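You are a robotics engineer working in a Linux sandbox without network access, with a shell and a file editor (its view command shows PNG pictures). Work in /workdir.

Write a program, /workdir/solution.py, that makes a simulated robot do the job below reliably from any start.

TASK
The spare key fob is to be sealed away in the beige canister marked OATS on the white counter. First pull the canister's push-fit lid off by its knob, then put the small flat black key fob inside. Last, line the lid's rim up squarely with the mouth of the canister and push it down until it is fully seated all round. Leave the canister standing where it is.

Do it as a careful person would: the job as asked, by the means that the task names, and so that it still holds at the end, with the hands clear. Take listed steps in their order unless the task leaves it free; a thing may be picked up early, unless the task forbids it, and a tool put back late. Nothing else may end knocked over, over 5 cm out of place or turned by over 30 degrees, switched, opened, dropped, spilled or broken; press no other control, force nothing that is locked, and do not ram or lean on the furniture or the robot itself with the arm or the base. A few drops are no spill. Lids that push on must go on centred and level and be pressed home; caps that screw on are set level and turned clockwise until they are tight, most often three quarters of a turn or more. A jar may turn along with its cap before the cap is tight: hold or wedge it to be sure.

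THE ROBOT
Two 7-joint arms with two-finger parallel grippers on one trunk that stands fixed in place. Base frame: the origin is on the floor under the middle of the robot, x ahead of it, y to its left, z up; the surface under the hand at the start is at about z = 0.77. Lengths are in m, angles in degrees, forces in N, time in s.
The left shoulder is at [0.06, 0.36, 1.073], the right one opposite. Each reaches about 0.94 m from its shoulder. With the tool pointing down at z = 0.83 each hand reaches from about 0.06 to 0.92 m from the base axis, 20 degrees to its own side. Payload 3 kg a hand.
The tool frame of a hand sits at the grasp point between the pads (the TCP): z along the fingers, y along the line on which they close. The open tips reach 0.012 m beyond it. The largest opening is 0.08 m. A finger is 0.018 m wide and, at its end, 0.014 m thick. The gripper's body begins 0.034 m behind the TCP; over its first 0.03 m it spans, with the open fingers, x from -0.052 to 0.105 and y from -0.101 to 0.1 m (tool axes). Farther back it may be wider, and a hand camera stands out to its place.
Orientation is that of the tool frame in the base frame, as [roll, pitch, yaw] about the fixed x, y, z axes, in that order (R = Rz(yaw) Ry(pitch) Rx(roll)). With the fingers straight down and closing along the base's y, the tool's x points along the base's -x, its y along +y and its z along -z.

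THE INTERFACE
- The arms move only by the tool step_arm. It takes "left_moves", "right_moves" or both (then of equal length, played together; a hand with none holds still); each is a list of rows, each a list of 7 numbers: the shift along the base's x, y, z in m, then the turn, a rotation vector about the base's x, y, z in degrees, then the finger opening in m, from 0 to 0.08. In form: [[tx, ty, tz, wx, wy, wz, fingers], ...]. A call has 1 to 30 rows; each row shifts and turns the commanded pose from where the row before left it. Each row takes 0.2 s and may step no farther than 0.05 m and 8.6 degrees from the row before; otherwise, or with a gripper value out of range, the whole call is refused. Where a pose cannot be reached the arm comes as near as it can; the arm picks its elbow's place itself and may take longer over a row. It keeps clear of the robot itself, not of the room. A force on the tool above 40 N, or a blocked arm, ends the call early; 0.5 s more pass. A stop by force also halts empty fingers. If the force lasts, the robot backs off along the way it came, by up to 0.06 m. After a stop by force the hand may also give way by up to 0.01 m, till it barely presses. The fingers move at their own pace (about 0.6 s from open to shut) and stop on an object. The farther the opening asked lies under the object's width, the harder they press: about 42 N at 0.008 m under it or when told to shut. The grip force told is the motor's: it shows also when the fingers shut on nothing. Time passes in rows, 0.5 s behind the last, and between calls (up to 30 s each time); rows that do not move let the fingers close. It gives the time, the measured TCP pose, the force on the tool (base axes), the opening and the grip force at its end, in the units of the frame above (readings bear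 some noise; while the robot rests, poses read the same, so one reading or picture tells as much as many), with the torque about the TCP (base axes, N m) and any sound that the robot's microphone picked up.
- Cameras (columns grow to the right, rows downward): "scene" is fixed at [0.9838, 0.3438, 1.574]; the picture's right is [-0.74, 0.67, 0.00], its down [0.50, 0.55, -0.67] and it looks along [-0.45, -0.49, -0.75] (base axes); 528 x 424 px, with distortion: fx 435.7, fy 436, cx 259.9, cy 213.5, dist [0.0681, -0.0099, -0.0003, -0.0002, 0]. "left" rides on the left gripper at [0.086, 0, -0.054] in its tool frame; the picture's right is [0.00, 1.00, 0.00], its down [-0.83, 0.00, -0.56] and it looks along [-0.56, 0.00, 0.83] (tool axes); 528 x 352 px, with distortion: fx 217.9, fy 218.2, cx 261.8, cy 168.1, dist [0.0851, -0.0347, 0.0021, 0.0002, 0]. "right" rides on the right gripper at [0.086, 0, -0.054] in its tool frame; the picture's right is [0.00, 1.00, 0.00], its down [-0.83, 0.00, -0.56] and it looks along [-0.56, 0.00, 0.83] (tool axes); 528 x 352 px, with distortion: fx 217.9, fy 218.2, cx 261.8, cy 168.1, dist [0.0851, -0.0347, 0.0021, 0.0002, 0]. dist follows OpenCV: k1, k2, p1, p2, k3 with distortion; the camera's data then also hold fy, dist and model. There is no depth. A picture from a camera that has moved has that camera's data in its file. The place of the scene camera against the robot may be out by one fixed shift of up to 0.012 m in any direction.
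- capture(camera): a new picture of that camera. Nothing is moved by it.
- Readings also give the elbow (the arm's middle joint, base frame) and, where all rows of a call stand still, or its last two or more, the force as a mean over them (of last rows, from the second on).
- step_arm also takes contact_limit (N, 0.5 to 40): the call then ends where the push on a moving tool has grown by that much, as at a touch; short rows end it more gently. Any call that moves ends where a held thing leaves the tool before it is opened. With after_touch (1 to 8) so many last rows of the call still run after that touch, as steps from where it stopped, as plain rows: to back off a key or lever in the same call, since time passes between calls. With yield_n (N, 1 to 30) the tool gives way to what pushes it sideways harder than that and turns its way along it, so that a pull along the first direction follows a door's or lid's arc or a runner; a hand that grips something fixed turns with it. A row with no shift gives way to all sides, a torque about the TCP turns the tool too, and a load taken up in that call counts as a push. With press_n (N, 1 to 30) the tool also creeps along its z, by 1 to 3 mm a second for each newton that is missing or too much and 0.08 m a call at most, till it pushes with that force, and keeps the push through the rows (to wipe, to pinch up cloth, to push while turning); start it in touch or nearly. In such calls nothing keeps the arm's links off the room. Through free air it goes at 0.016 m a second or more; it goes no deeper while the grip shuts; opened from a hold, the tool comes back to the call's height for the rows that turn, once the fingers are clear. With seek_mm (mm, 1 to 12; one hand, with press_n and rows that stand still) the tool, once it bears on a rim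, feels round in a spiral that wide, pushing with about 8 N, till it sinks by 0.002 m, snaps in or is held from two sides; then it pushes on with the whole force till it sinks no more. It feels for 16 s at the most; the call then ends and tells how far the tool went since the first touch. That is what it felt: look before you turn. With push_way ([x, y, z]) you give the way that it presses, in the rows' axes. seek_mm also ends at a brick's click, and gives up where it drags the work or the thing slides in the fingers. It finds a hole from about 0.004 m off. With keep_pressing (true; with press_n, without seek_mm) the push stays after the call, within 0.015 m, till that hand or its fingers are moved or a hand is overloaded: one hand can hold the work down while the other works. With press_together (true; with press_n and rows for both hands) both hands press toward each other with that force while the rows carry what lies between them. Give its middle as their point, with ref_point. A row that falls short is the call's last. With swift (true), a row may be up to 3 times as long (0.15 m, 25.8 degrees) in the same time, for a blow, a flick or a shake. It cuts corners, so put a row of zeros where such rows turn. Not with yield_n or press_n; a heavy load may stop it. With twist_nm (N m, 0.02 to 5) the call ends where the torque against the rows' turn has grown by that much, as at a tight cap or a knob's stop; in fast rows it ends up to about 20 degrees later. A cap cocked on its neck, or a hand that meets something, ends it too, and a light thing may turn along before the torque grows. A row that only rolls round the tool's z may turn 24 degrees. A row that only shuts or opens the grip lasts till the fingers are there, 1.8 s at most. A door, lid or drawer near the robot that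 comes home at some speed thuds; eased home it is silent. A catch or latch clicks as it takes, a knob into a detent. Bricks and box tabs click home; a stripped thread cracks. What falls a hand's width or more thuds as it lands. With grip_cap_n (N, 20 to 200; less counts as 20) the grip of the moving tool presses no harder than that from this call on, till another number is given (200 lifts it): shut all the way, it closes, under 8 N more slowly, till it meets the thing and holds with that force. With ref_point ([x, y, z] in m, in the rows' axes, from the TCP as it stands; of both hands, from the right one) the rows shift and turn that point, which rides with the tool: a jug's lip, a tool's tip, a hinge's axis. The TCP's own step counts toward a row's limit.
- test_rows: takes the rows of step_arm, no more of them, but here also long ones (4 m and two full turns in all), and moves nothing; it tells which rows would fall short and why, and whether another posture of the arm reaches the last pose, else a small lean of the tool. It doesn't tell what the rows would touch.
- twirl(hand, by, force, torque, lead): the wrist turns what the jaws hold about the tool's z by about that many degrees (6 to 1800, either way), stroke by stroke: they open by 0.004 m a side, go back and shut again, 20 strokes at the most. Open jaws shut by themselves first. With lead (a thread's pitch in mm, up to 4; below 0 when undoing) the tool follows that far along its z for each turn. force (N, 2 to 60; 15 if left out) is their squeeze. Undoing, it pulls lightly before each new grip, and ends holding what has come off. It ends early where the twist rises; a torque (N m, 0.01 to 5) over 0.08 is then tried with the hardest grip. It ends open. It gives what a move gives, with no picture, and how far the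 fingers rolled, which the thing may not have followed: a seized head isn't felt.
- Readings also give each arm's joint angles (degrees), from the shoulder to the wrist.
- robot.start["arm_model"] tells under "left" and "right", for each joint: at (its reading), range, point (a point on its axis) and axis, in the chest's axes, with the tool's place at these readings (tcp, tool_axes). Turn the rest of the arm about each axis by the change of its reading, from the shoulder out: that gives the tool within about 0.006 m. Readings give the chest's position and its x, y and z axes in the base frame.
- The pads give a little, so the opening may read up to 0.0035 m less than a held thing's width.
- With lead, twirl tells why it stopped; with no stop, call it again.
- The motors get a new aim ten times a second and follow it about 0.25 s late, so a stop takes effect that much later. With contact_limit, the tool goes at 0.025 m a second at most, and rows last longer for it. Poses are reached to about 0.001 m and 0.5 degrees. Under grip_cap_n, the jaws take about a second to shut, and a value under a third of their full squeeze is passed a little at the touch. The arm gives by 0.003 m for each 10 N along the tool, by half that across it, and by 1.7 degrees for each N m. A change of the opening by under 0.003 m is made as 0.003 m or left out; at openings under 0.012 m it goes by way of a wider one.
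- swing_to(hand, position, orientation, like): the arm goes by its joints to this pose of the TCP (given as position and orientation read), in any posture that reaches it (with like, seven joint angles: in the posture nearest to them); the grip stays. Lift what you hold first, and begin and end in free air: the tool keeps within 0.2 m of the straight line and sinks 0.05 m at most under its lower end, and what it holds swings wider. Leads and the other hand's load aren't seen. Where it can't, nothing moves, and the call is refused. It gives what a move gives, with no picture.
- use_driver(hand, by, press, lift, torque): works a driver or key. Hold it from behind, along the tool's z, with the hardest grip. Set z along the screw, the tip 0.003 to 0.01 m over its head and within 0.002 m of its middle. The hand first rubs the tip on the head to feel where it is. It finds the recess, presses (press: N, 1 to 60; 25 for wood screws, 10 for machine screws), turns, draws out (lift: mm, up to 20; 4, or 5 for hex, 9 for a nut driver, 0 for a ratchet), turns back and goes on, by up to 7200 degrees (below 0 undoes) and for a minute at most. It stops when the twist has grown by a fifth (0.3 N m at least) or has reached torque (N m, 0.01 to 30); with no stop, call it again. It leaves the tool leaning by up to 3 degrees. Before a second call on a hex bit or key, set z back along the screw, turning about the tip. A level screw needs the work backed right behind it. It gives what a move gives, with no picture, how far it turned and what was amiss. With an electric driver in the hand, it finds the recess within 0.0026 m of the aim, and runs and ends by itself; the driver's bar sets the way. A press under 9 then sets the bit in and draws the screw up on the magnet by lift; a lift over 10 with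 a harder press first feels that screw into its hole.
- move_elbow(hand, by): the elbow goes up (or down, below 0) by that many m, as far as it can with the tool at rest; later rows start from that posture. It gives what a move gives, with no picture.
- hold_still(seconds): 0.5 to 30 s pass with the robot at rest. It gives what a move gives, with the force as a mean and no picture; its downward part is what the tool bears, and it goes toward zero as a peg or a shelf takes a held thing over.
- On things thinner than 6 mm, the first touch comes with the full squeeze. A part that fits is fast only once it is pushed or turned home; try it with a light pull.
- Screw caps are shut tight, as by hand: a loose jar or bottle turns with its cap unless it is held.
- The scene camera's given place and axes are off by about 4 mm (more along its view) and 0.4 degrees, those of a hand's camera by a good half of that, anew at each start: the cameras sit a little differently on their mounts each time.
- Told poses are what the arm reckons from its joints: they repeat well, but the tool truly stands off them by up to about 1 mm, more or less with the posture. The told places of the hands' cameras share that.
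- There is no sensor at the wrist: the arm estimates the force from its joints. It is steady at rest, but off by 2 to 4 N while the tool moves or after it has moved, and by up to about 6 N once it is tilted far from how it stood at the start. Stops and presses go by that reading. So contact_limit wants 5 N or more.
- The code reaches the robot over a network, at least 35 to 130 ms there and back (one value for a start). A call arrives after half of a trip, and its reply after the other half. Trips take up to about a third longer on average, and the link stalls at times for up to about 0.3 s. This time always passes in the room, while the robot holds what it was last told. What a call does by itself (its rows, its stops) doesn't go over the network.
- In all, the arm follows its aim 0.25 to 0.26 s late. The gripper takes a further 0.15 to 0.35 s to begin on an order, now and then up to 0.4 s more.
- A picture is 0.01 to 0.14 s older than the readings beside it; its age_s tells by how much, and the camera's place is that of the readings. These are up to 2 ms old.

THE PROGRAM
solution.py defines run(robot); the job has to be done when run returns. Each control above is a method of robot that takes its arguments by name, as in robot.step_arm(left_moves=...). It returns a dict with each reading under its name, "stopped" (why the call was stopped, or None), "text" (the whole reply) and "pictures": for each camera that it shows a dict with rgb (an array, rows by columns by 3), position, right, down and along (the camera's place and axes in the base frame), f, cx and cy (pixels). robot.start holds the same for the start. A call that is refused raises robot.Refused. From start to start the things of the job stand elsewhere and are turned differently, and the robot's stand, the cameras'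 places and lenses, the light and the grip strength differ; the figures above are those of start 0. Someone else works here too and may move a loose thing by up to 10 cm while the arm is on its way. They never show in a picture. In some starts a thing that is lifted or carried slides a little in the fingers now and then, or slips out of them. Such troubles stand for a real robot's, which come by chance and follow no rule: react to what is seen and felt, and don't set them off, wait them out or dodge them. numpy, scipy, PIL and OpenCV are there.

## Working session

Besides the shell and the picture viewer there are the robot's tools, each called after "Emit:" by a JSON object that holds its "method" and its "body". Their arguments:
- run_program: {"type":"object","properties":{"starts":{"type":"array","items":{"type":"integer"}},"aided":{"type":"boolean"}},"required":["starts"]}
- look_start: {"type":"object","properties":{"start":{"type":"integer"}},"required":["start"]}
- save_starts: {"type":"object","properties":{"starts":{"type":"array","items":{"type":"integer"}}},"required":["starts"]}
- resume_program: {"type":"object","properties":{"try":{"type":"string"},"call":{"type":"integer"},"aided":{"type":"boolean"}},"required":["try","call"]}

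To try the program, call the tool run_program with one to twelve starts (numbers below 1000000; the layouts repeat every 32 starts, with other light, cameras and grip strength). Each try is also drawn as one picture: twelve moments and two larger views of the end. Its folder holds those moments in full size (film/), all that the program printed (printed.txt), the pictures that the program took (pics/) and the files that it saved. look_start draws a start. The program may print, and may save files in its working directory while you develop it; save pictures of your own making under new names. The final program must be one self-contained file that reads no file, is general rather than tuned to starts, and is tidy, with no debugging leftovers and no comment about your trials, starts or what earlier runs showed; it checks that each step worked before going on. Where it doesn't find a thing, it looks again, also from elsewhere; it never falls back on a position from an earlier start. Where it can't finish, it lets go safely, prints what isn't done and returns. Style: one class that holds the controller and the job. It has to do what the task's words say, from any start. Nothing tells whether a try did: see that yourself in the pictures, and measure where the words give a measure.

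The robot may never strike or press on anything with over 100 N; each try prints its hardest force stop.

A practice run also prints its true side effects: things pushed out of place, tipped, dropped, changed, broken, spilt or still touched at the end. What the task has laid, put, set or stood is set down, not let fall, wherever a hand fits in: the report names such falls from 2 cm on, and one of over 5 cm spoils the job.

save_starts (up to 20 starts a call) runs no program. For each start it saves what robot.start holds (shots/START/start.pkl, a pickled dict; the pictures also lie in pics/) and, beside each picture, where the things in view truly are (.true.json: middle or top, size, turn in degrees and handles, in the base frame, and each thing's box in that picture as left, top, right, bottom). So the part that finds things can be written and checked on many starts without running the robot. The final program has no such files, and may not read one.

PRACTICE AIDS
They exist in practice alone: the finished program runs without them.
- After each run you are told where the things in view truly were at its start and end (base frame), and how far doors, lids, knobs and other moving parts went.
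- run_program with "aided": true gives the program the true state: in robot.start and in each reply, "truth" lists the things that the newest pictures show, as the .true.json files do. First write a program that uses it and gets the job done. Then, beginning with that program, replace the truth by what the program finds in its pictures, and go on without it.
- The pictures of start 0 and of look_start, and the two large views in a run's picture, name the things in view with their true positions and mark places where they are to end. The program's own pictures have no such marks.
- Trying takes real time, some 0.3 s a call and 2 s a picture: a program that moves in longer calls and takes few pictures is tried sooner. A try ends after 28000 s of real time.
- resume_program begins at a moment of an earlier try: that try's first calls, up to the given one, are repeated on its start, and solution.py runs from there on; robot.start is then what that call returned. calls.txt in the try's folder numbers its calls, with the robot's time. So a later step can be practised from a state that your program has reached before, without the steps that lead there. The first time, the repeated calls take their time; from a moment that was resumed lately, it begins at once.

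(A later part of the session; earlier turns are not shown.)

```bash
cd /workdir/dev; sed -n 1,420p clean.py
```

```text
"""Pull the lid off the oats canister, put the key fob in and press the lid home again.

A pose is [x, y, z, yaw, lean, roll] in metres and degrees. A hand's own frame is its tool frame set
upright: z points from the grasp point to the wrist, the fingers close along y, the camera sits at -x.
"""
import itertools
import re
from types import SimpleNamespace

import cv2
import numpy as np
from scipy.spatial.transform import Rotation

# The robot.
SIDE = {"left": 1, "right": -1}
SHOULDER = {hand: np.array([0.06, 0.36 * side, 1.073]) for hand, side in SIDE.items()}
UPRIGHT = np.diag([-1.0, 1.0, -1.0])
UPPER_ARM, FOREARM, FOREARM_BEND = 0.3266, 0.3928, np.radians(12.1)
WRIST_UP, WRIST_BACK = 0.207, 0.088
WRIST_REACH, WRIST_TWIST = 0.718, (-203, 113)

# The things. The lid's frame is at the middle of its knob, the canister's at the middle of its mouth.
COUNTER = 0.77
CAN_RADIUS, MOUTH_RADIUS, CAN_HEIGHT = 0.0532, 0.0524, 0.135
LID_RADIUS, LID_OVERLAP = 0.055, 0.014
LID_PROFILE = [(0, 0), (0.055, 0), (0.055, 0.0158), (0.0527, 0.0185), (0.0486, 0.0213), (0.03, 0.0252), (0, 0.0268)]
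KNOB_UP, KNOB_RADIUS, KNOB_HALF_HEIGHT = 0.039, 0.0108, 0.007
FOB_LENGTH, FOB_WIDTH, FOB_THICKNESS = 0.06, 0.035, 0.012
FOB_PROFILE = [(0, 0.006), (0.0145, 0.006), (0.0166, 0.0051), (0.0175, 0.003)]
RIM = COUNTER + CAN_HEIGHT
KNOB_SEATED = RIM - LID_OVERLAP + KNOB_UP
KNOB_LYING = COUNTER + KNOB_UP
FOB_LYING = COUNTER + FOB_THICKNESS / 2

# Shades as ranges of log brightness, log red/blue and log red/green, all against the counter's white.
SHADES = {
    "white": ((-0.5, 0.4), (-0.1, 0.1), (-0.06, 0.06)),
    "beige": ((-0.9, 0.2), (0.12, 0.47), (0.02, 0.2)),
    "wood": ((-1.3, 0.1), (0.42, 0.95), (0.13, 0.4)),
    "black": ((-9, -0.8), (-0.4, 0.4), (-0.3, 0.3)),
    "dim": ((-9, -0.75), (-0.4, 0.8), (-0.3, 0.4)),
    "light": ((-0.75, 9), (-9, 9), (-9, 9)),
}

# Seen from above, each thing is a patch of one shade within a ring of another: (shade, radius from, radius to).
CUES = {
    "lid": (("wood", 0, 0.008), ("beige", 0.018, 0.035)),
    "canister": (("dim", 0.02, 0.048), ("light", 0.058, 0.07)),
    "fob": (("black", 0, 0.016), ("white", 0.042, 0.055)),
}

# The forms in which a thing may show: its height there, the yaws to try, how far a fit may move each part
# of its pose, and the share of its outline that has to lie on edges.
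FORMS = {
    "lid": {
        "closed": (KNOB_SEATED, (0,), (0.02, 0.02, 0.0005, 0.01, 0.2, 0.2), 0.65),
        "loose": (KNOB_SEATED + 0.008, (0,), (0.02, 0.02, 0.01, 0.01, 6, 6), 0.65),
        "lying": (KNOB_LYING, (0,), (0.02, 0.02, 0.002, 0.01, 3, 3), 0.75),
    },
    "canister": {"open": (RIM, (0,), (0.02, 0.02, 0.0005, 0.01, 0.3, 0.3), 0.65)},
    "fob": {"flat": (FOB_LYING, (0, 45, 90, 135), (0.02, 0.02, 0.001, 60, 0.1, 0.1), 0.75)},
}
ENOUGH_OUTLINE = 90

# The work space, as a grid of cells with levels above the counter.
CELL = 0.004
CORNER = np.array([0.25, -0.7])
GRID = np.stack(np.meshgrid(np.arange(225), np.arange(325), indexing="ij"), -1) * CELL + CORNER
IN_REACH = np.min([np.linalg.norm(GRID - shoulder[:2], axis=2) for shoulder in SHOULDER.values()], 0) < 0.95
LEVELS = np.arange(0, 0.4, 0.025)

HOVER = RIM + 0.085              # height at which things are carried
HIGH = 1.2                       # height at which an empty hand waits, turns or searches
RELEASE = 0.006                  # how much wider the fingers open to let go
KNOB_GRIP = 0.003                # grasp point above the middle of the knob
KNOB_OPENING = 0.05
TOUCH = 6.0                      # newtons that count as a touch
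PRESS, PRESS_MOST = 15.0, 36.0   # newtons on the lid once it has snapped, and the most before that
DRAG_COST = 4.0                  # how much easier a grasp has to get for a drag to be worth it
ATTEMPTS = 12


class SealFob:
    """The controller and the job. A step that goes wrong raises RuntimeError and is tried again."""

    def __init__(self, robot):
        self.robot = robot
        self.state = robot.start
        self.opening = {hand: 0.08 for hand in SIDE}
        self.mount = {hand: np.zeros(3) for hand in SIDE}
        self.models = self.make_models()
        self.things = {}
        self.held = None
        self.blocked = []
        self.snapped = True
        self.fob_was_lifted = False
        self.bare = np.zeros(GRID.shape[:2], bool)
        self.heights = np.full(GRID.shape[:2], np.inf)
        self.counter = np.ones(GRID.shape[:2], bool)
        self.gangway = np.zeros(GRID.shape[:2], bool)

    # ---------------------------------------------------------------- geometry

    @staticmethod
    def turn(pose):
        """The rotation matrix of one pose or of many."""
        return Rotation.from_euler("ZYX", np.asarray(pose)[..., 3:] * [1, -1, 1], degrees=True).as_matrix()

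    @staticmethod
    def angles(matrix, near):
        """Yaw, lean and roll of a rotation, with the yaw counted on from a nearby one."""
        yaw, pitch, roll = Rotation.from_matrix(matrix).as_euler("ZYX", degrees=True)
        return np.array([near + (yaw - near + 180) % 360 - 180, -pitch, roll])

    @staticmethod
    def unit(vectors):
        return vectors / (np.linalg.norm(vectors, axis=-1, keepdims=True) + 1e-12)

    @staticmethod
    def apart(a, b):
        """The distance between places as seen from above."""
        return np.hypot(a[..., 0] - b[..., 0], a[..., 1] - b[..., 1])

    @staticmethod
    def shifted(pose, up):
        return pose + [0, 0, up, 0, 0, 0]

    @staticmethod
    def raised(pose, height=HOVER):
        """The pose, lifted if it lies under a height."""
        return np.concatenate([pose[..., :2], np.maximum(pose[..., 2:3], height), pose[..., 3:]], -1)

    @staticmethod
    def bearing(hand, place):
        away = place[..., :2] - SHOULDER[hand][:2]
        return np.degrees(np.arctan2(away[..., 1], away[..., 0]))

    def to_base(self, points, pose):
        return points @ np.swapaxes(self.turn(pose), -1, -2) + pose[..., None, :3]

    def to_own(self, points, pose):
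        return (points - pose[:3]) @ self.turn(pose)

    def compose(self, outer, inner):
        """A pose that is given within another one, in the base frame."""
        rotation = self.turn(outer) @ self.turn(inner)
        return np.r_[outer[:3] + self.turn(outer) @ inner[:3], self.angles(rotation, outer[3] + inner[3])]

    def inverse(self, pose):
        return np.r_[self.to_own(np.zeros(3), pose), self.angles(self.turn(pose).T, -pose[3])]

    @staticmethod
    def make_models():
        """Each form as solids, the topmost first, each with its shade."""
        def solid(profile, count, power=2, stretch=0.0):
            """Level rings at each (radius, z); a higher power squares them off, and stretch lengthens them."""
            angle = np.arange(count) * 2 * np.pi / count
            cos, sin = np.cos(angle), np.sin(angle)
            radius, z = np.transpose(list(profile))[..., None]
            reach = ((cos / (radius + stretch + 1e-6)) ** power + (sin / (radius + 1e-6)) ** power) ** (-1 / power)
            return np.stack(np.broadcast_arrays(reach * cos, reach * sin, z), -1)

        arc = np.linspace(0, np.pi, 9)
        knob = solid(zip(KNOB_RADIUS * np.sin(arc), -KNOB_HALF_HEIGHT * np.cos(arc)), 24)
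        cap = solid([(radius, z - KNOB_UP) for radius, z in LID_PROFILE], 96)
        mouth = solid([(0, -1e-6), (MOUTH_RADIUS, 0), (0, 1e-6)], 96)
        wall = solid([(0, -CAN_HEIGHT), *((CAN_RADIUS, z) for z in np.linspace(-CAN_HEIGHT, 0, 20)), (0, 0)], 48)
        underside = [(radius, -z) for radius, z in FOB_PROFILE]
        fob = solid(underside + FOB_PROFILE[::-1], 96, 16, (FOB_LENGTH - FOB_WIDTH) / 2)
        lid = [(knob, "wood"), (cap, "beige")]
        return {
            "closed": [(knob, "wood"), (cap[1:], "beige"), (wall + [0, 0, RIM - KNOB_SEATED], "beige")],
            "loose": lid, "lying": lid, "open": [(mouth, "dim"), (wall, "beige")], "flat": [(fob, "black")],
        }

    @staticmethod
    def block(lower, upper, spacing):
        """Points on the solid between two level rectangles, each (z, x from, x to, y from, y to)."""
        sizes = (upper[0] - lower[0], lower[2] - lower[1], lower[4] - lower[3])
        steps = [np.linspace(0, 1, 2 + int(abs(size) / spacing)) for size in sizes]
        shares = np.stack(np.meshgrid(*steps), -1).reshape(-1, 3)
        up, along, across = shares[(shares % 1 == 0).any(1)].T
        z, x0, x1, y0, y1 = np.outer(lower, 1 - up) + np.outer(upper, up)
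        return np.c_[x0 + (x1 - x0) * along, y0 + (y1 - y0) * across, z]

    def finger_blocks(self, opening, spacing=0.006):
        """The tips and shanks of both fingers."""
        blocks = []
        for side in (1, -1):
            tip, pad, root = [(z, -0.0095, 0.0095, side * (opening / 2 + inner), side * (opening / 2 + outer))
                              for z, inner, outer in ((-0.012, 0, 0.0145), (0.008, 0, 0.016), (0.04, 0.012, 0.034))]
            blocks += [self.block(tip, pad, spacing), self.block(pad, root, spacing)]
        return blocks

    def body_blocks(self, spacing=0.012):
        """The gripper's housing, its plug, the camera and the wrist."""
        boxes = [(0.034, 0.10, -0.032, 0.032, 0.102), (0.040, 0.10, 0.025, 0.053, 0.025),
                 (0.034, 0.08, -0.107, -0.032, 0.025), (0.10, 0.30, -0.05, 0.05, 0.05)]
        return [self.block((z0, x0, x1, -y, y), (z1, x0, x1, -y, y), spacing) for z0, z1, x0, x1, y in boxes]

    # ---------------------------------------------------------------- pictures

    @staticmethod
    def project(view, points):
        """The pixels of base-frame points; those that the lens can't show land far outside the picture."""
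        x, y, depth = np.moveaxis((points - view.eye) @ view.axes.T, -1, 0)
        x, y = x / np.maximum(depth, 1e-3), y / np.maximum(depth, 1e-3)
        k1, k2, p1, p2, k3 = view.dist
        r = x * x + y * y
        gain = 1 + r * (k1 + r * (k2 + r * k3))
        bent = np.stack([x * gain + 2 * p1 * x * y + p2 * (r + 2 * x * x),
                         y * gain + 2 * p2 * x * y + p1 * (r + 2 * y * y)], -1)
        return np.where(((r < 2.5) & (depth > 1e-3))[..., None], bent * view.focal + view.centre, -1e4)

    @staticmethod
    def sample(image, pixels):
        """The image's values at a table of pixels, NaN outside it."""
        return cv2.remap(np.ascontiguousarray(image, np.float32), pixels.astype(np.float32), None,
                         cv2.INTER_LINEAR, borderValue=(np.nan,) * 4)

    def from_above(self, view, image, height):
        """The image laid out on the grid, as if all in it were at one height."""
        return self.sample(image, self.project(view, np.dstack([GRID, np.full(GRID.shape[:2], height)])))

    def covered(self, view, points, margin=3):
        """The mask of what a convex solid covers in the picture."""
        mask = np.zeros(view.tone.shape[:2], np.uint8)
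        pixels = self.project(view, points.reshape(-1, 3))
        pixels = np.rint(pixels[pixels[:, 0] > -1e3]).astype(np.int32)
        if len(pixels) > 2:
            hull = cv2.convexHull(pixels)
            cv2.fillConvexPoly(mask, hull, 1)
            if margin:
                cv2.polylines(mask, [hull], True, int(margin > 0), 2 * abs(margin))
        return mask > 0

    def look(self, camera, picture=None):
        """A picture with its camera, its shades against the white of the counter, and what the hands hide."""
        if picture is None:
            picture = self.robot.capture(camera=camera)["pictures"][camera]
        view = SimpleNamespace(
            camera=camera, eye=np.array(picture["position"], float), dist=picture.get("dist", np.zeros(5)),
            axes=np.array([picture["right"], picture["down"], picture["along"]]),
            focal=np.array([picture["f"], picture.get("fy", picture["f"])]),
            centre=np.array([picture["cx"], picture["cy"]]))
        if camera in SIDE:
            view.eye += self.turn(self.pose(camera)) @ self.mount[camera]

        rgb = cv2.GaussianBlur(picture["rgb"].astype(np.float32), (0, 0), 0.6)
        logs = np.log(cv2.GaussianBlur(rgb, (0, 0), 0.8) + 4)
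        top = self.from_above(view, logs, COUNTER).reshape(-1, 3)
        white = np.median(top[top.mean(1) > np.nanpercentile(top.mean(1), 95) - 0.15], 0)
        view.tone = (logs - white) @ np.array([[1 / 3, 1, 1], [1 / 3, 0, -1], [1 / 3, -1, 0]], np.float32)
        view.rgb = rgb / np.exp(white)

        view.hidden = np.zeros(rgb.shape[:2], bool)
        for hand in SIDE:
            blocks = self.finger_blocks(self.width(hand), 0.02) + (self.body_blocks(0.05) if hand != camera else [])
            for block in blocks:
                view.hidden |= self.covered(view, self.to_base(block, self.pose(hand)), 4)
        return view

    def outline(self, view, form, pose, hidden):
        """The visible pieces of an outline, as point pairs in the thing's frame, and which bound a dark part."""
        eye = self.to_own(view.eye, pose)
        pieces, dark = [], []
        for mesh, shade in self.models[form]:
            beside = np.roll(mesh, -1, 1)
            normals = np.cross(beside[1:] - mesh[:-1], mesh[1:] - beside[:-1])
            facing = (normals * (eye - (mesh[1:] + beside[:-1]) / 2)).sum(-1) > 0
            level, upright = facing[1:] != facing[:-1], facing != np.roll(facing, 1, 1)
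            ends = np.stack([np.r_[mesh[1:-1][level], mesh[:-1][upright]],
                             np.r_[beside[1:-1][level], mesh[1:][upright]]], 1)
            pixels = self.project(view, self.to_base(ends.mean(1), pose))
            visible = self.sample(hidden, pixels[None])[0] == 0
            pieces.append(ends[visible])
            dark.append(np.full(visible.sum(), shade in ("black", "dim")))
            hidden = hidden | self.covered(view, self.to_base(mesh, pose))
        return np.concatenate(pieces), np.concatenate(dark)

    def edges(self, view, pixels, normals, dark, search):
        """How far along each outward normal the strongest edge lies, and whether it is a clear one."""
        def strength(values):
            rise = np.nan_to_num(values[:, 8:] - values[:, :-8])
            grey = rise.mean(2) / 2
            return np.where(dark[:, None], grey, np.hypot(grey, rise[..., 0] - rise[..., 2]))

        steps = np.arange(-search - 1, search + 1.01, 0.25)
        lines = pixels[:, None] + steps[:, None] * normals[:, None]
        tangents = normals[:, None, ::-1] * [1.5, -1.5]
        profile = np.mean([self.sample(view.rgb, lines + k * tangents) for k in (-1, 0, 1)], 0)
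        coarse = strength(profile) * (~dark[:, None] | (profile[:, :-8].mean(2) < 0.55))
        near = abs(np.arange(coarse.shape[1]) - coarse.argmax(1)[:, None]) <= 7
        # Blur spreads an edge evenly to both sides only in linear light.
        fine = strength(profile ** 2.2) * near
        weight = np.maximum(fine - 0.7 * fine.max(1, keepdims=True), 0) + 1e-12
        return (weight * steps[4:-4]).sum(1) / weight.sum(1), coarse.max(1) > 0.025

    def fit(self, view, outline, pose, spread, searches):
        """Move a pose till its outline lies on edges; also gives the matched share and length (pixels) of it."""
        prior, pose, spread = np.array(pose, float), np.array(pose, float), np.array(spread, float)
        nudges = np.diag([1e-4] * 3 + [0.1] * 3)
        for search in searches:
            ends, dark = outline(pose)
            if len(ends) < 8:
                return pose, 0.0, 0.0
            points = ends.mean(1)
            pixels = self.project(view, self.to_base(points, pose))
            span = np.diff(self.project(view, self.to_base(ends, pose)), axis=1)[:, 0]
            length = np.minimum(np.linalg.norm(span, axis=1), 6)
            normals = self.unit(span[:, ::-1] * [1, -1])
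            inside = self.project(view, self.to_base(points * [0.9, 0.9, 1], pose))
            normals *= np.where(((pixels - inside) * normals).sum(1) < 0, -1, 1)[:, None]
            offset, clear = self.edges(view, pixels, normals, dark, search)
            moved = self.project(view, self.to_base(points, pose + nudges)) - pixels
            slope = (moved * normals).sum(-1).T / nudges.diagonal() * spread
            miss = np.zeros(len(offset))
            for _ in range(6):
                weight = clear * length / 10 / (1 + (4 * miss / search) ** 2)
                step = np.linalg.solve(slope.T @ (slope * weight[:, None]) + np.eye(6),
                                       slope.T @ (weight * offset) + (prior - pose) / spread)
                miss = offset - slope @ step
            pose += step * spread
        distance = np.linalg.norm(self.to_base(points, pose) - view.eye, axis=1)
        tolerance = np.maximum(0.0007 * view.focal[0] / distance, 0.8)
        matched = (length * (clear & (abs(miss) < tolerance))).sum()
        return pose, matched / length.sum(), matched

    def hull_points(self, name):
        """Points on the surface of a thing, in its own frame."""
        return np.concatenate([mesh[:, ::4].reshape(-1, 3) for mesh, _ in self.models[list(FORMS[name])[-1]]])

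    def hidden_from(self, view, name, height):
        """What the hands and the other, higher things hide in the picture."""
        hidden = view.hidden
        for other, pose in self.things.items():
            if other != name and pose[2] > height:
                hidden = hidden | self.covered(view, self.to_base(self.hull_points(other), pose))
        return hidden

    def measure(self, view, name, form, pose):
        """Fit a thing to a picture; gives its pose and a score in pixels, 0 where shape or shade are wrong."""
        _, _, spread, least_share = FORMS[name][form]
        hidden = self.hidden_from(view, name, pose[2])
        pose, share, matched = self.fit(view, lambda at: self.outline(view, form, at, hidden), pose,
                                        spread, (9, 6, 4, 2.5, 2.5, 2.5))
        if share < least_share or matched < 30:
            return pose, 0.0
        for mesh, shade in self.models[form]:
            solid = self.to_base(mesh, pose)
            shown = self.of_shade(view, shade)[self.covered(view, solid, -1) & ~hidden]
            if len(shown) > 8 and shown.mean() < 0.45:
                return pose, 0.0
            hidden = hidden | self.covered(view, solid, 2)
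        return pose, matched * share ** 2

    @staticmethod
    def of_shade(view, shade):
        low, high = np.transpose(SHADES[shade])
        return ((view.tone > low) & (view.tone < high)).all(2)

    @staticmethod
    def mean_around(image, inner, outer):
        """For each cell, the mean of the known values from one radius to another; NaN where few are known."""
        steps = np.arange(-int(outer / CELL), int(outer / CELL) + 1) * CELL
        radius = np.hypot(*np.meshgrid(steps, steps))
        kernel = ((radius >= inner) & (radius <= outer)).astype(np.float32)
        known = cv2.filter2D(np.isfinite(image).astype(np.float32), -1, kernel, borderType=cv2.BORDER_CONSTANT)
        total = cv2.filter2D(np.nan_to_num(image).astype(np.float32), -1, kernel, borderType=cv2.BORDER_CONSTANT)
        return np.where(known > 0.4 * kernel.sum(), total / np.maximum(known, 1), np.nan)

    def detect(self, view, name):
        """All sightings of a thing in a picture."""
        sightings = []
        for form, (height, yaws, _, _) in FORMS[name].items():
            hidden = self.hidden_from(view, name, height)
            likeness = (IN_REACH & self.counter).astype(np.float32)
            for shade, inner, outer in CUES[name]:
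                top = self.from_above(view, np.where(hidden, np.nan, self.of_shade(view, shade)), height)
                likeness *= np.nan_to_num(self.mean_around(top, inner, outer))
            likeness = cv2.GaussianBlur(likeness, (0, 0), 0.7)
            peaks = (likeness > 0.3) & (likeness == cv2.dilate(likeness, np.ones((15, 15))))
            guesses = [np.r_[place, height, yaw, 0, 0]
                       for place in GRID[peaks][np.argsort(-likeness[peaks])[:4]] for yaw in yaws]
            if name in self.things:
                guesses.append(np.r_[self.things[name][:2], height, self.things[name][3], 0, 0])
            for guess in guesses:
                pose, score = self.measure(view, name, form, guess)
                if score:
                    sightings.append(SimpleNamespace(pose=pose, form=form, score=score, camera=view.camera))
        return sightings

    def agree(self, found):
        """Of the sightings in several pictures, the best one of the place that they support most."""
        for sighting in sum(found, []):
            sighting.support = sum(max((other.score for other in others if self.apart(other.pose, sighting.pose) < 0.04
                                        and abs(other.pose[2] - sighting.pose[2]) < 0.04), default=0)
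                                   for others in found)
        return max(sum(found, []), default=None,
                   key=lambda sighting: sighting.support + sighting.score * (0.1 if sighting.camera in SIDE else 0.01))

    def counter_in(self, view):
        """The mask of bare counter in a picture: its large, even, white patches."""
        smooth = cv2.GaussianBlur(view.tone[..., 0], (0, 0), 1.0)
        even = np.hypot(*np.gradient(smooth)) < 0.009
        plain = (self.of_shade(view, "white") & (smooth > -0.35) & even).astype(np.uint8)
        labels = cv2.connectedComponents(cv2.morphologyEx(plain, cv2.MORPH_OPEN, np.ones((5, 5))), None, 4)[1]
        top = np.nan_to_num(self.from_above(view, labels, COUNTER)).round().astype(int)
        areas = np.bincount(top.ravel(), (IN_REACH * (top > 0)).ravel(), labels.max() + 1)
        return (areas >= max(600, areas.max() / (6 if view.camera in SIDE else 1)))[labels]

    def chart(self, views):
        """Mark the bare counter, and cut down the height of what may stand on it wherever it shows."""
        for view in views:
            shown = self.counter_in(view)
            for level in LEVELS:
                through = self.from_above(view, shown, COUNTER + level) > 0.5
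                self.heights[through] = np.minimum(self.heights[through], level)
                if level == 0 and view.camera in SIDE:
                    self.bare |= through
```

```bash
cd /workdir/dev; sed -n 420,760p clean.py
```

```text
                    self.bare |= through

        def hull(cells):
            return cv2.fillConvexPoly(np.zeros(self.bare.shape, np.uint8), cv2.convexHull(cells[:, ::-1].copy()), 1)

        cells = np.argwhere(self.heights == 0).astype(np.int32)
        if len(cells):
            near_corners = np.array([[0, 0], [0, self.bare.shape[1] - 1]], np.int32)
            self.counter = cv2.dilate(hull(cells), np.ones((15, 15))) > 0
            self.gangway = cv2.dilate(hull(np.r_[cells, near_corners]) - hull(cells), np.ones((9, 9))) > 0

    def calibrate(self, hand, picture):
        """Learn how the camera sits on its mount from where the black finger pads show."""
        view = self.look(hand, picture)
        inner, outer = self.width(hand) / 2 + 0.002, self.width(hand) / 2 + 0.009
        corners = np.array([(-0.0093, inner, -0.0092), (-0.0093, outer, -0.0092), (-0.0093, outer, 0.0047),
                            (0.0099, outer, 0.0047), (0.0099, inner, 0.0047)])
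        marks = corners[:-1, None] + np.linspace(0.15, 0.85, 7)[:, None] * np.diff(corners, axis=0)[:, None]
        ends = np.stack([marks[:, :-1], marks[:, 1:]], 2).reshape(-1, 2, 3)
        ends = np.r_[ends, ends * [1, -1, 1]]
        pose = self.pose(hand)
        seen, share, _ = self.fit(view, lambda at: (ends, np.ones(len(ends), bool)), pose,
                                  [0.004] * 3 + [0.01] * 3, (14, 10, 6, 3, 2, 2))
        if share > 0.4:
            self.mount[hand] -= self.to_own(seen[:3], pose)

    def note(self, name, sighting):
        """Keep a thing's place; a lid on the canister also tells where that is."""
        self.things[name] = sighting.pose
        if sighting.form in ("closed", "loose"):
            self.things["canister"] = np.r_[sighting.pose[:2], RIM, 0, 0, 0]

    def pictures(self, first, roam):
        """New pictures from the given camera, then from the others and, if the hands may roam, from other places."""
        for camera in sorted((*SIDE, "scene"), key=lambda camera: camera != first):
            yield self.look(camera)
        for hand in SIDE if roam else ():
            self.make_way(hand)
            for bearing in SIDE[hand] * np.array([-15, -40, 5]):
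                self.travel(hand, self.around(hand, 0.62, bearing, bearing))
                yield self.look(hand)

    def locate(self, name, camera, view=None, roam=False):
        """Look for a thing till it has been seen well enough, and note where it is."""
        found, best = [], None
        for view in itertools.chain([view] if view else [], self.pictures(camera, roam)):
            found.append(self.detect(view, name))
            best = self.agree(found)
            if best and best.support > ENOUGH_OUTLINE:
                break
        if best is None:
            raise RuntimeError(f"the {name} is not to be seen")
        self.note(name, best)
        return best

    def find(self, *names):
        """Search, also from elsewhere, for those things whose place isn't known."""
        for name in names:
            if name not in self.things:
                self.locate(name, "right", roam=True)

    def survey(self):
        """Get to know the cameras, the counter and the things on it from the first pictures."""
        pictures = self.robot.start["pictures"]
        for hand in SIDE:
            self.calibrate(hand, pictures[hand])
        views = [self.look(camera, pictures[camera]) for camera in (*SIDE, "scene")]
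        self.chart(views)
        for name in ("lid", "fob"):
            best = self.agree([self.detect(view, name) for view in views])
            if best and best.support > ENOUGH_OUTLINE:
                self.note(name, best)
                self.forget_spot(best.pose)

    # ---------------------------------------------------------------- choosing poses

    def strain(self, hand, poses):
        """For many poses, how far the wrist is from the shoulder and how far its last joint is turned."""
        def dot(a, b):
            return (a * b).sum(-1, keepdims=True)

        ahead, _, up = np.moveaxis(self.turn(poses), -1, 0)
        top = poses[:, :3] + WRIST_UP * up - SHOULDER[hand]
        forearm = self.unit(top)
        for _ in range(10):
            outward = self.unit(forearm - dot(forearm, up) * up)
            wrist = top - WRIST_BACK * outward
            span = np.linalg.norm(wrist, axis=1, keepdims=True)
            line = wrist / span
            cosine = (span ** 2 + FOREARM ** 2 - UPPER_ARM ** 2) / (2 * span * FOREARM)
            bend = np.arccos(np.clip(cosine, -1, 1)) + FOREARM_BEND
            elbow_side = self.unit([0, 0, 1] - line[:, 2:] * line)
            forearm = self.unit(forearm + line * np.cos(bend) - elbow_side * np.sin(bend))
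        twist = np.degrees(np.arctan2(dot(np.cross(outward, ahead), up), dot(outward, ahead)))[:, 0]
        plain = poses[:, 3] - self.bearing(hand, poses)
        return span[:, 0], SIDE[hand] * (plain + (twist - plain + 180) % 360 - 180)

    def room(self):
        """For each level and cell, the distance to whatever else may stand there; below 0 inside it."""
        heights = np.where(self.gangway, 0, self.heights)
        distances = []
        for level in LEVELS:
            taken = (heights > level + LEVELS[1]).astype(np.uint8)
            outside, inside = (cv2.distanceTransform(mask, cv2.DIST_L2, 5) for mask in (1 - taken, taken))
            distances.append(outside - inside)
        return np.array(distances) * CELL

    def crowding(self, points):
        """A cost for each cloud of points, growing as it nears the other things on the counter."""
        room = self.room()
        cells = (points[..., [2, 0, 1]] - np.r_[COUNTER, CORNER]) / [LEVELS[1], CELL, CELL]
        cells = np.clip(cells.astype(int), 0, np.array(room.shape) - 1)
        distance = np.where(points[..., 2] < COUNTER + LEVELS[-1], room[tuple(np.moveaxis(cells, -1, 0))], 1)
        return 60 * np.clip(0.04 - distance.min(-1), 0, 0.2)

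    def gap(self, points, target):
        """For each cloud of points, its distance from the canister's wall and, unless that is the aim, the lid."""
        def from_rim(centre, radius, top, hollow=False):
            radial = self.apart(points, centre) - radius
            return np.hypot(radial if hollow else np.maximum(radial, 0), np.maximum(points[..., 2] - top, 0)).min(-1)

        gaps = [from_rim(self.things["canister"], CAN_RADIUS, RIM, hollow=True)]
        if target != "lid":
            lid = self.things["lid"]
            gaps += [from_rim(lid, radius, lid[2] + z - KNOB_UP) for radius, z in (LID_PROFILE[2], LID_PROFILE[5])]
            gaps.append(from_rim(lid, KNOB_RADIUS, lid[2] + KNOB_HALF_HEIGHT))
        return np.min(gaps, 0)

    def rate(self, hand, poses, opening, target, least_gap=0.01):
        """What each pose costs in strain and closeness to things; infinite where it can't be taken."""
        cost = np.hypot(poses[:, 4], poses[:, 5]) / 15 + abs(poses[:, 3] - self.pose(hand)[3]) / 200
        for level in (poses, self.raised(poses)):
            span, twist = self.strain(hand, level)
            cost += 20 * np.maximum(span - 0.69, 0) + 500 * np.maximum(span - 0.713, 0) + abs(twist) / 400
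            cost[(span > WRIST_REACH) | (twist < WRIST_TWIST[0]) | (twist > WRIST_TWIST[1])] = np.inf
        for pose in self.blocked:
            cost += 5 * (abs(poses - pose) < [0.03, 0.03, np.inf, 25, 10, 10]).all(1)
        usable = np.isfinite(cost)
        if usable.any():
            body = self.to_base(np.concatenate(self.body_blocks()), poses[usable])
            fingers = self.to_base(np.concatenate(self.finger_blocks(opening, 0.01)), poses[usable])
            gap = np.minimum(self.gap(body, target), self.gap(fingers, target))
            cost[usable] += 100 * np.maximum(2.5 * least_gap - gap, 0) + self.crowding(body[:, ::3])
            cost[usable] += np.where((gap < least_gap) | (body[..., 2].min(1) < COUNTER + 0.008), np.inf, 0)
        return cost

    def stances(self, hand, place, leans):
        """Hand poses at a place, for the given leans (first index) and all the yaws of the wrist (second index)."""
        yaws = self.bearing(hand, place) + SIDE[hand] * np.arange(-210, 151, 10)
        return np.array([[[*place[:3], yaw, lean, 0] for yaw in yaws] for lean in leans])

    def knob_grasps(self, hand):
        """Ways to take the knob, with a lean that also lets the hand hold the lid level over the canister."""
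        leans = np.arange(0, 25, 2)
        grasps = self.stances(hand, self.things["lid"], leans)
        grasps[..., 2] += KNOB_GRIP + 0.004 * np.sin(np.radians(grasps[..., 4]))
        seats = self.stances(hand, np.r_[self.things["canister"][:2], KNOB_SEATED + KNOB_GRIP], leans)
        grasp_cost, seat_cost = (self.rate(hand, poses.reshape(-1, 6), KNOB_OPENING, "lid").reshape(len(leans), -1)
                                 for poses in (grasps, seats))
        return grasps.reshape(-1, 6), ((grasp_cost + seat_cost.min(1, keepdims=True)) / 2).ravel()

    def fob_grasps(self, hand, fob=None):
        """Ways to take the fob: best squarely across its middle, but askew or by its ends where reach demands it."""
        fob = self.things["fob"] if fob is None else fob
        bearing = self.bearing(hand, fob)
        leans = np.radians(np.arange(-48, 19, 3))
        heights = COUNTER + 0.002 + 0.012 * np.cos(leans) + 0.0095 * abs(np.sin(leans))
        grasps, awkward = [], []
        for quarter, skew, nearer in itertools.product(range(-6, 7), (0, -10, 10, -20, 20, -30, 30), (0, 0.012)):
            square = (fob[3] - bearing) % 180 + 90 * quarter
            by_ends = quarter % 2
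            if not -215 < SIDE[hand] * (square + skew) < 155 or by_ends and (abs(skew) > 10 or nearer):
                continue
            along = np.radians(bearing + square)
            place = fob[:2] - nearer * np.sign(np.cos(np.radians(square))) * np.array([np.cos(along), np.sin(along)])
            grasps += [[*place, z, bearing + square + skew, np.degrees(lean), 0] for lean, z in zip(leans, heights)]
            awkward += [4 * by_ends + (skew / 15) ** 2 + 50 * nearer] * len(leans)
        grasps = np.array(grasps)
        cost = self.rate(hand, grasps, 0.08, "fob") + awkward
        return grasps, cost + self.fob_releases(hand, FOB_WIDTH, np.zeros(6))[1].min()

    def fob_touches(self, hand, stroke, opening):
        """Ways to set a fingertip on the fob, at its middle or its near end, and to drag it by a stroke."""
        fob = self.things["fob"]
        near_end = np.sign(self.to_own(SHOULDER[hand], fob)) * [0.022, 0.008, 0]
        places = self.to_base(np.outer([0, 0.6, 1], near_end), fob)
        leans = (-58, -54, *range(-50, 21, 10))
        poses = np.concatenate([self.stances(hand, place, leans).reshape(-1, 6) + [0, 0, 0, 0, 0, roll]
                                for place in places for roll in range(-40, 41, 10)])
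        poses[:, 2] = COUNTER + FOB_THICKNESS
        corners = np.array([(x, side * (opening / 2 + 0.014), -0.012) for x in (-0.009, 0.009) for side in (-1, 1)])
        heights = self.turn(poses)[:, 2] @ corners.T
        lowest = heights < heights.min(1, keepdims=True) + 0.0005
        tips = lowest @ corners / lowest.sum(1, keepdims=True)
        cost = np.where(abs(tips[:, 1]) < opening / 2, np.inf, 60 * self.apart(poses, fob) + 25 * opening)
        poses[:, :3] -= np.einsum("nij,nj->ni", self.turn(poses), tips)
        for share in (0, 0.5, 1):
            usable = np.isfinite(cost)
            if usable.any():
                cost[usable] += self.rate(hand, poses[usable] + share * stroke, opening, "fob", 0.006) / 3
        return poses, cost

    def fob_strokes(self):
        """The drags over free counter that would leave the fob much easier to take, the best first."""
        def awkwardness(place):
            nearest = min(self.apart(place, shoulder) for shoulder in SHOULDER.values())
            return min(30 + 100 * nearest, *(self.fob_grasps(hand, place)[1].min() for hand in SIDE))

        fob = self.things["fob"]
        worth_it = awkwardness(fob) - DRAG_COST
        if worth_it < 1:
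            return []
        room = self.mean_around((self.heights == 0) & ~self.gangway, 0, 0.03) > 0.9
        rated = []
        for length, angle in itertools.product((0.04, 0.08, 0.13), np.radians(np.arange(0, 360, 22.5))):
            stroke = length * np.array([np.cos(angle), np.sin(angle), 0, 0, 0, 0])
            way = np.linspace(fob, fob + stroke, 8)
            clear = all(self.apart(way, self.things[name])[1:].min() > min(0.095, self.apart(fob, self.things[name]))
                        for name in ("canister", "lid"))
            if clear and room.flat[self.apart(GRID, way[-1]).argmin()]:
                rated.append((awkwardness(way[-1]) + 5 * length, stroke))
        return [stroke for cost, stroke in sorted(rated, key=lambda pair: pair[0]) if cost < worth_it]

    def fob_releases(self, hand, width, grip):
        """Ways to hold the fob in the middle of the mouth, each as deep as the hand fits."""
        margin, opening = 0.005, width + RELEASE
        leans = np.arange(-48, 37, 4)
        poses = self.stances(hand, self.things["canister"], leans)
        cloud = np.concatenate(self.finger_blocks(opening, 0.003) + self.body_blocks(0.008))
        for row, lean in zip(poses, leans):
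            tipped = np.array([0, 0, 0, 0, lean, 0])
            middle = self.compose(tipped, grip)[:3] / 2 * [1, 1, 0]
            points = self.to_base(cloud, tipped) - middle
            radial = abs(np.hypot(points[:, 0], points[:, 1]) - CAN_RADIUS)
            near = radial < margin
            row[:, :3] -= self.turn(row * [0, 0, 0, 1, 0, 0]) @ middle
            row[:, 2] = RIM + np.max(np.sqrt(margin ** 2 - radial[near] ** 2) - points[near, 2])
        poses = poses.reshape(-1, 6)
        return poses, self.rate(hand, poses, opening, "fob", 0.002) + 60 * (poses[:, 2] - RIM + 0.025)

    def lid_holds(self, hand, places):
        """Ways to hold the lid level with its knob at the places, for several yaws each."""
        yaws = self.things["lid"][3] + np.arange(-90, 91, 15)
        hand_on_lid = self.inverse(self.held.grip)
        poses = np.array([self.compose(np.r_[place, yaw, 0, 0], hand_on_lid) for place in places for yaw in yaws])
        midway = self.raised(poses + self.pose(hand)) / 2
        midway[:, 2] = HOVER
        on_the_way = self.crowding(self.to_base(np.concatenate(self.body_blocks(0.03)), midway))
        return poses, self.rate(hand, poses, KNOB_OPENING, "lid") + on_the_way

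    def lid_rests(self, hand):
        """Ways to set the lid down on bare counter, near the canister but out of the way."""
        cost = 30 * (1 - np.nan_to_num(self.mean_around(self.bare.astype(np.float32), 0, LID_RADIUS + 0.02)))
        cost += 4 * self.apart(GRID, self.things["canister"])
        for name, least, ample in (("canister", 0.13, 0.18), ("fob", 0.12, 0.22)):
            if name in self.things:
                distance = self.apart(GRID, self.things[name])
                cost += np.where(distance < least, np.inf, 30 * np.maximum(ample - distance, 0))
        cost[self.apart(GRID, SHOULDER[hand]) > max(0.78, self.apart(self.pose(hand), SHOULDER[hand]))] = np.inf
        places, cost = GRID[::4, ::4].reshape(-1, 2), cost[::4, ::4].ravel()
        best = np.argsort(cost)[:40]
        poses, strain = self.lid_holds(hand, np.c_[places[best], np.full(len(best), KNOB_LYING)])
        return poses, strain + np.repeat(np.where(cost[best] < 12, cost[best], np.inf), len(poses) // len(best))

    def choose(self, options, purpose):
        """The cheapest hand and pose that the robot says it can reach; options maps hands to (poses, costs)."""
        for hand in sorted(options, key=lambda hand: options[hand][1].min()):
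            poses, cost = options[hand]
            for _ in range(12):
                if not np.isfinite(cost.min()):
                    break
                self.make_way(hand)
                pose = poses[cost.argmin()]
                rows = self.rows(hand, [*self.route(hand, pose), pose], 0.2, 40)
                if "every row is in reach" in self.robot.test_rows(**{f"{hand}_moves": rows})["text"]:
                    return hand, pose
                cost = np.where((abs(poses - pose) < [0.02, 0.02, 0.02, 12, 4, 4]).all(1), np.inf, cost)
        raise RuntimeError(f"there is no clear way to {purpose}")

    # ---------------------------------------------------------------- moving

    def pose(self, hand):
        tool = Rotation.from_euler("xyz", self.state[f"{hand}_orientation"], degrees=True).as_matrix()
        position = np.array(self.state[f"{hand}_position"])
        near = self.bearing(hand, position) + SIDE[hand] * self.state[f"{hand}_joint angles"][6]
        return np.r_[position, self.angles(tool @ UPRIGHT, near)]

    def width(self, hand):
        return self.state[f"{hand}_width"]

    def push(self, hand):
        """The upward force on a hand, which grows as it presses down."""
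        return self.state[f"{hand}_wrist_force"][2]

    def read(self, reply):
        """Take in a reply: the readings, the sounds of the lid, and whether a held thing is still there."""
        self.state = reply
        for sound in re.findall(r"\b(?:pop|snap)", " ".join(re.findall(r"heard:.*", reply["text"]))):
            self.snapped = sound == "snap"
        if self.held:
            self.things[self.held.name] = self.compose(self.pose(self.held.hand), self.held.grip)
            if self.width(self.held.hand) < 0.012 or "left the tool" in (reply["stopped"] or ""):
                name, self.held = self.held.name, None
                raise RuntimeError(f"the {name} slipped from the fingers")

    def rows(self, hand, poses, pace, turn_pace=8.0):
        """Rows from where the hand really is through the poses; it tilts directly while it spins about itself."""
        way = np.array([self.pose(hand), *poses])
        spins = Rotation.from_euler("z", way[:, 3:4], degrees=True)
        way = np.c_[way[:, :4], (Rotation.from_matrix(self.turn(way)) * spins.inv()).as_rotvec(degrees=True)]
        rows = []
        for here, there in zip(way, way[1:]):
            shift, spin, tilt = map(np.linalg.norm, np.split(there - here, [3, 4]))
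            count = int(max(shift / pace, (spin + tilt) / turn_pace)) + 1
            steps = np.linspace(here, there, count + 1)
            frames = Rotation.from_rotvec(steps[:, 4:], True) * Rotation.from_euler("z", steps[:, 3:4], True)
            turns = (frames[1:] * frames[:-1].inv()).as_rotvec(degrees=True)
            rows += np.c_[np.diff(steps[:, :3], axis=0), turns, np.full(count, self.opening[hand])].tolist()
        return rows

    def move(self, hand, *poses, pace=0.04, **limits):
        """Go through the poses; tells whether nothing stopped the hand."""
        rows = self.rows(hand, poses, pace)
        for first in range(0, len(rows), 30):
            self.read(self.robot.step_arm(**{f"{hand}_moves": rows[first:first + 30]}, **limits))
            if self.state["stopped"]:
                return False
        return True

    def go(self, hand, *poses, pace=0.04, within=0.002):
        """Go through free air and make sure of ending at the last pose."""
        for _ in range(4):
            if not self.move(hand, *poses, pace=pace):
                raise RuntimeError(f"the {hand} hand was stopped: {self.state['stopped']}")
            poses = poses[-1:]
            miss = poses[0] - self.pose(hand)
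            if np.linalg.norm(miss[:3]) < within and abs(miss[3:]).max() < 1.5:
                return
        if np.linalg.norm(miss[:3]) > 0.004 or abs(miss[3:]).max() > 3:
            self.blocked.append(poses[0])
            raise RuntimeError(f"the {hand} hand fell short")
```

```bash
cd /workdir/dev; sed -n 760,1075p clean.py
```

```text
            raise RuntimeError(f"the {hand} hand fell short")

    def lower(self, hand, pose, pace=0.005):
        """Go down to a pose or till a touch; gives how far above the pose the hand ended."""
        for _ in range(4):
            before = self.pose(hand)[2]
            if self.move(hand, pose, pace=pace, contact_limit=TOUCH) or before - self.pose(hand)[2] < 0.002:
                break
        return self.pose(hand)[2] - pose[2]

    def set_fingers(self, hand, opening):
        self.opening[hand] = float(min(opening, 0.08))
        self.read(self.robot.step_arm(**{f"{hand}_moves": [[0, 0, 0, 0, 0, 0, self.opening[hand]]]}))

    def around(self, hand, radius, bearing, yaw):
        """An upright pose high above everything, at a distance and bearing from the shoulder."""
        way = np.array([np.cos(np.radians(bearing)), np.sin(np.radians(bearing))])
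        return np.r_[SHOULDER[hand][:2] + radius * way, HIGH, yaw, 0, 0]

    def route(self, hand, goal):
        """The way to above a pose: straight up and across, with an empty hand's big turns made near the robot."""
        here = self.pose(hand)
        way = [self.raised(here)]
        if self.held is None and abs(goal[3] - here[3]) > 60:
            for pose in (here, goal):
                bearing = self.bearing(hand, pose)
                twist = np.clip(SIDE[hand] * (pose[3] - bearing), WRIST_TWIST[0] + 10, WRIST_TWIST[1] - 10)
                way.append(self.around(hand, 0.46, bearing, bearing + SIDE[hand] * twist))
        return [*way, self.raised(goal)]

    def travel(self, hand, goal):
        """Go to above a pose, more slowly with something in the fingers."""
        self.go(hand, *self.route(hand, goal), pace=0.025 if self.held else 0.045)

    def rest(self, hand):
        """Take an empty hand out of the way, with its camera towards the work."""
        pose = self.around(hand, 0.42, 0, -25 * SIDE[hand])
        if np.linalg.norm(self.pose(hand)[:3] - pose[:3]) > 0.01:
            self.travel(hand, pose)

    def make_way(self, hand):
        """Take the other hand out of this one's way."""
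        self.rest("left" if hand == "right" else "right")

    def let_go(self, hand):
        """Open the fingers just enough and take the hand straight up."""
        self.held = None
        self.set_fingers(hand, self.width(hand) + RELEASE)
        self.go(hand, self.raised(self.pose(hand)), pace=0.02, within=0.004)

    # ---------------------------------------------------------------- the job

    def approach(self, name, options, opening):
        """Go down to the best pose at a thing, looking at it anew on the way; gives the hand and the pose."""
        for _ in range(ATTEMPTS):
            hand, goal = self.choose(options(), f"reach the {name}")
            self.opening[hand] = opening
            self.travel(hand, goal)
            for height in (HOVER, self.things[name][2] + 0.035, COUNTER):
                stage = self.raised(goal, height)
                if self.pose(hand)[2] > stage[2] + 0.005 and self.lower(hand, stage) > 0.004:
                    self.blocked.append(goal)
                    raise RuntimeError(f"the hand met something on its way to the {name}")
                before = self.things[name]
                shift = (self.locate(name, hand).pose - before) * [1, 1, name == "lid", name == "fob", 0, 0]
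                shift[3] = (shift[3] + 90) % 180 - 90
                if np.linalg.norm(shift[:3]) > 0.007 or abs(shift[3]) > 8:
                    break
                goal = goal + shift
            else:
                return hand, goal
        raise RuntimeError(f"the {name} is never where it was seen before")

    def take(self, name, grasps, opening, widths):
        """Take hold of a thing and lift it; gives the hand."""
        hand, grasp = self.approach(name, lambda: {hand: grasps(hand) for hand in SIDE}, opening)
        if self.apart(self.pose(hand), grasp) > 0.001:
            self.go(hand, grasp, pace=0.004, within=0.001)
        if name == "fob":
            self.lower(hand, self.shifted(grasp, -0.005), pace=0.002)
        self.set_fingers(hand, 0)
        if not widths[0] < self.width(hand) < widths[1]:
            self.let_go(hand)
            raise RuntimeError(f"the fingers missed the {name}")
        grip = self.compose(self.inverse(self.pose(hand)), self.things[name])
        if name == "lid":
            grip = self.compose(grip, np.array([0, 0, 0, -grip[3], 0, 0]))
        self.held = SimpleNamespace(name=name, hand=hand, grip=grip, origin=grasp)
        self.go(hand, self.shifted(grasp, 0.015), pace=0.003, within=0.004)
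        self.go(hand, self.raised(grasp), pace=0.02)
        return hand

    def take_lid(self):
        """Lift the lid by its knob and see how it hangs; gives the hand and its picture."""
        hand = self.take("lid", self.knob_grasps, KNOB_OPENING, (0.014, 0.026))
        self.snapped = False
        return hand, self.see_held_lid(hand)

    def see_held_lid(self, hand):
        """Measure the lid's pose in the fingers; gives the picture."""
        view = self.look(hand)
        fits = [self.measure(view, "lid", "loose", self.things["lid"] + [0, 0, 0, 0, lean, 0])
                for lean in (0, -8, 8, -16, 16)]
        pose, score = max(fits, key=lambda fit: fit[1])
        if not score:
            raise RuntimeError("the lid doesn't show in the fingers")
        self.things["lid"] = pose
        self.held.grip = self.compose(self.inverse(self.pose(hand)), pose)
        return view

    def set_down(self, hand, pose):
        """Carry what the hand holds to a pose, lower it till it bears on something and let go."""
        self.travel(hand, pose)
        self.lower(hand, self.shifted(pose, 0.008))
        self.lower(hand, self.shifted(pose, -0.004), pace=0.002)
        self.let_go(hand)

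    def open_canister(self):
        """Pull the lid off by its knob and lay it on the counter, clear of the fob."""
        self.find("lid", "canister")
        lid = self.things["lid"]
        in_the_way = "fob" in self.things and self.apart(lid, self.things["fob"]) < 0.09
        if lid[2] > RIM or in_the_way:
            self.forget_spot(self.things["canister"])
            hand, view = self.take_lid()
            self.locate("canister", hand, view)
            self.set_down(*self.choose({hand: self.lid_rests(hand)}, "set the lid down"))
            if self.locate("lid", hand).form != "lying":
                raise RuntimeError("the lid is not lying on the counter")

    def forget_spot(self, place):
        """Keep a thing of the job, whose shape is known, out of the chart of other things."""
        self.heights[self.apart(GRID, place) < CAN_RADIUS + 0.04] = 0

    def fob_shows_inside(self, view):
        """Whether the canister's floor, as far as the picture shows it, has a dark thing on it."""
        can = self.things["canister"]
        mouth = self.covered(view, self.to_base(self.models["open"][0][0], can), -2) & ~view.hidden
        floor = self.from_above(view, np.where(mouth, view.tone[..., 0], np.nan), FOB_LYING + 0.006)
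        floor = floor[(self.apart(GRID, can) < 0.04) & np.isfinite(floor)]
        return len(floor) > 60 and (floor < np.percentile(floor, 90) - 0.9).sum() * CELL ** 2 > 0.0004

    def fob_is_inside(self):
        """Look into the canister from right above."""
        def sights(hand):
            poses = self.stances(hand, np.r_[self.things["canister"][:2], RIM + 0.01], range(-36, 1, 4)).reshape(-1, 6)
            poses[:, :3] -= self.turn(poses) @ [-0.04, 0, -0.09]
            return poses, self.rate(hand, poses, 0.08, "fob")

        hand, pose = self.choose({hand: sights(hand) for hand in SIDE}, "look into the canister")
        self.travel(hand, pose)
        view = self.look(hand)
        self.locate("canister", hand, view)
        return self.fob_shows_inside(view)

    def drag_fob(self):
        """Where the fob lies too far off or too near the canister, drag it with a fingertip; tells if it had to."""
        for stroke in self.fob_strokes()[:8]:
            # Shut fingers fit in anywhere, but the outer finger of an open hand reaches farther.
            cost, opening = min((self.fob_touches(hand, stroke, opening)[1].min(), opening)
                                for hand in SIDE for opening in (0, 0.08))
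            if np.isfinite(cost):
                break
        else:
            return False
        planned_from = self.things["fob"]
        hand, touch = self.approach(
            "fob", lambda: {hand: self.fob_touches(hand, stroke, opening) for hand in SIDE}, opening)
        if self.apart(self.things["fob"], planned_from) < 0.015:
            free = self.push(hand)
            self.lower(hand, self.shifted(touch, -0.005), pace=0.002)
            self.press(hand, free, lambda: TOUCH)
            self.move(hand, self.pose(hand) + stroke, pace=0.005)
            self.things["fob"] = self.things["fob"] + stroke
        self.go(hand, self.raised(self.pose(hand)), pace=0.01, within=0.004)
        if self.apart(self.locate("fob", hand).pose, planned_from) < 0.015:
            self.blocked.append(touch)
        return True

    def put_fob_in(self):
        """Take the fob, hold it as deep in the canister as the hand fits, and let go."""
        self.find("lid", "canister")
        if "fob" not in self.things and self.fob_was_lifted and self.fob_is_inside():
            return
        self.find("fob")
        self.open_canister()
        for _ in range(3):
            if not self.drag_fob():
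                break
        hand = self.take("fob", self.fob_grasps, 0.08, (0.028, 0.072))
        self.fob_was_lifted = True
        self.approach("canister", lambda: {hand: self.fob_releases(hand, self.width(hand), self.held.grip)}, 0)
        self.let_go(hand)
        del self.things["fob"]
        view = self.look(hand)
        self.locate("canister", hand, view)
        if not self.fob_shows_inside(view) and not self.fob_is_inside():
            raise RuntimeError("the fob doesn't show in the canister")

    def line_up(self, hand):
        """Bring the lid level and centred above the mouth, seeing both in one picture; gives the seated hand pose."""
        for _ in range(8):
            seat = np.r_[self.things["canister"][:2], KNOB_SEATED]
            if self.apart(self.things["lid"], seat) > 0.01:
                self.travel(*self.choose({hand: self.lid_holds(hand, [seat])}, "bring the lid to the canister"))
            view = self.see_held_lid(hand)
            seen_by = self.locate("canister", hand, view).camera
            lid, can = self.things["lid"], self.things["canister"]
            pose = self.compose(np.r_[can[:2], KNOB_SEATED, lid[3], 0, 0], self.inverse(self.held.grip))
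            if seen_by == hand and self.apart(lid, can) < 0.0015 and abs(lid[4:]).max() < 1:
                return pose
            if self.apart(lid, can) <= 0.01:
                self.go(hand, self.raised(pose), pace=0.01, within=0.001)
        raise RuntimeError("the lid won't line up with the mouth")

    def press(self, hand, free, enough):
        """Push straight down in small steps till the force over its free reading is enough."""
        for _ in range(14):
            if self.push(hand) - free > enough():
                break
            self.read(self.robot.step_arm(**{f"{hand}_moves": [[0, 0, -0.0015, 0, 0, 0, self.opening[hand]]]}))
            if self.state["stopped"]:
                break

    def seating_force(self):
        """How hard to press the lid: firmly once it has snapped, and harder as long as it hasn't."""
        return PRESS if self.snapped else PRESS_MOST

    def seat_lid(self):
        """Take the lid, line it up with the mouth and push it down over the rim."""
        hand, _ = self.take_lid()
        for _ in range(3):
            seated = self.line_up(hand)
            above = self.shifted(seated, LID_OVERLAP + 0.005)
            if self.lower(hand, above) < 0.003:
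                self.go(hand, above, pace=0.004, within=0.0008)
                free = self.push(hand)
                if self.lower(hand, seated, pace=0.002) < 0.005:
                    self.press(hand, free, self.seating_force)
                    self.let_go(hand)
                    return hand
            self.go(hand, self.raised(self.pose(hand)), pace=0.005)
        raise RuntimeError("the lid keeps landing on the rim")

    def check_seat(self, hand):
        """Make sure in a picture that the lid is level and as low as a seated one."""
        lid = self.locate("lid", hand).pose
        if abs(lid[2] - KNOB_SEATED) > 0.004 or abs(lid[4:]).max() > 3:
            raise RuntimeError("the lid doesn't sit level on the canister")

    def close_canister(self):
        """Seat the lid, then press it home once more with shut fingers, which can't pull it loose again."""
        self.find("lid", "canister")
        hand = self.seat_lid()
        self.check_seat(hand)

        top = np.r_[self.things["lid"][:3], self.pose(hand)[3:]]
        top[:3] += [0, 0, KNOB_HALF_HEIGHT] + 0.012 * self.turn(top)[:, 2]
        self.set_fingers(hand, 0)
        self.lower(hand, self.shifted(top, 0.008))
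        free = self.push(hand)
        if abs(self.lower(hand, self.shifted(top, -0.001), pace=0.002)) < 0.005:
            self.press(hand, free, self.seating_force)
        self.go(hand, self.raised(top), pace=0.01, within=0.004)
        self.set_fingers(hand, 0.08)
        self.check_seat(hand)
        if not self.snapped:
            raise RuntimeError("the lid has not snapped home")

    def back_off(self):
        """Put back whatever is held, clear the hands away and forget where things were."""
        def put_back():
            self.read(self.robot.hold_still(seconds=1.0))
            if self.held:
                self.set_down(self.held.hand, self.held.origin)

        def release():
            if self.held:
                self.lower(self.held.hand, self.held.origin)
                self.let_go(self.held.hand)

        for action in (put_back, release, lambda: self.rest("left"), lambda: self.rest("right")):
            try:
                action()
            except (RuntimeError, self.robot.Refused) as trouble:
                print(f"While backing off: {trouble}.")
        self.things.clear()

    def run(self):
        """Do the steps in their order, each till it has worked or the attempts are used up."""
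        steps = [(self.open_canister, "the lid is not off"),
                 (self.put_fob_in, "the fob is not in the canister"),
                 (self.close_canister, "the lid is not pressed home")]
        self.survey()
        for number, (step, _) in enumerate(steps):
            for _ in range(ATTEMPTS):
                try:
                    step()
                    break
                except (RuntimeError, self.robot.Refused) as trouble:
                    print(f"Trouble: {trouble}.")
                    self.back_off()
            else:
                print("Not done: " + "; ".join(undone for _, undone in steps[number:]) + ".")
                return
        self.back_off()
        print("Done: the fob is in the canister and the lid is pressed home.")


def run(robot):
    SealFob(robot).run()
```

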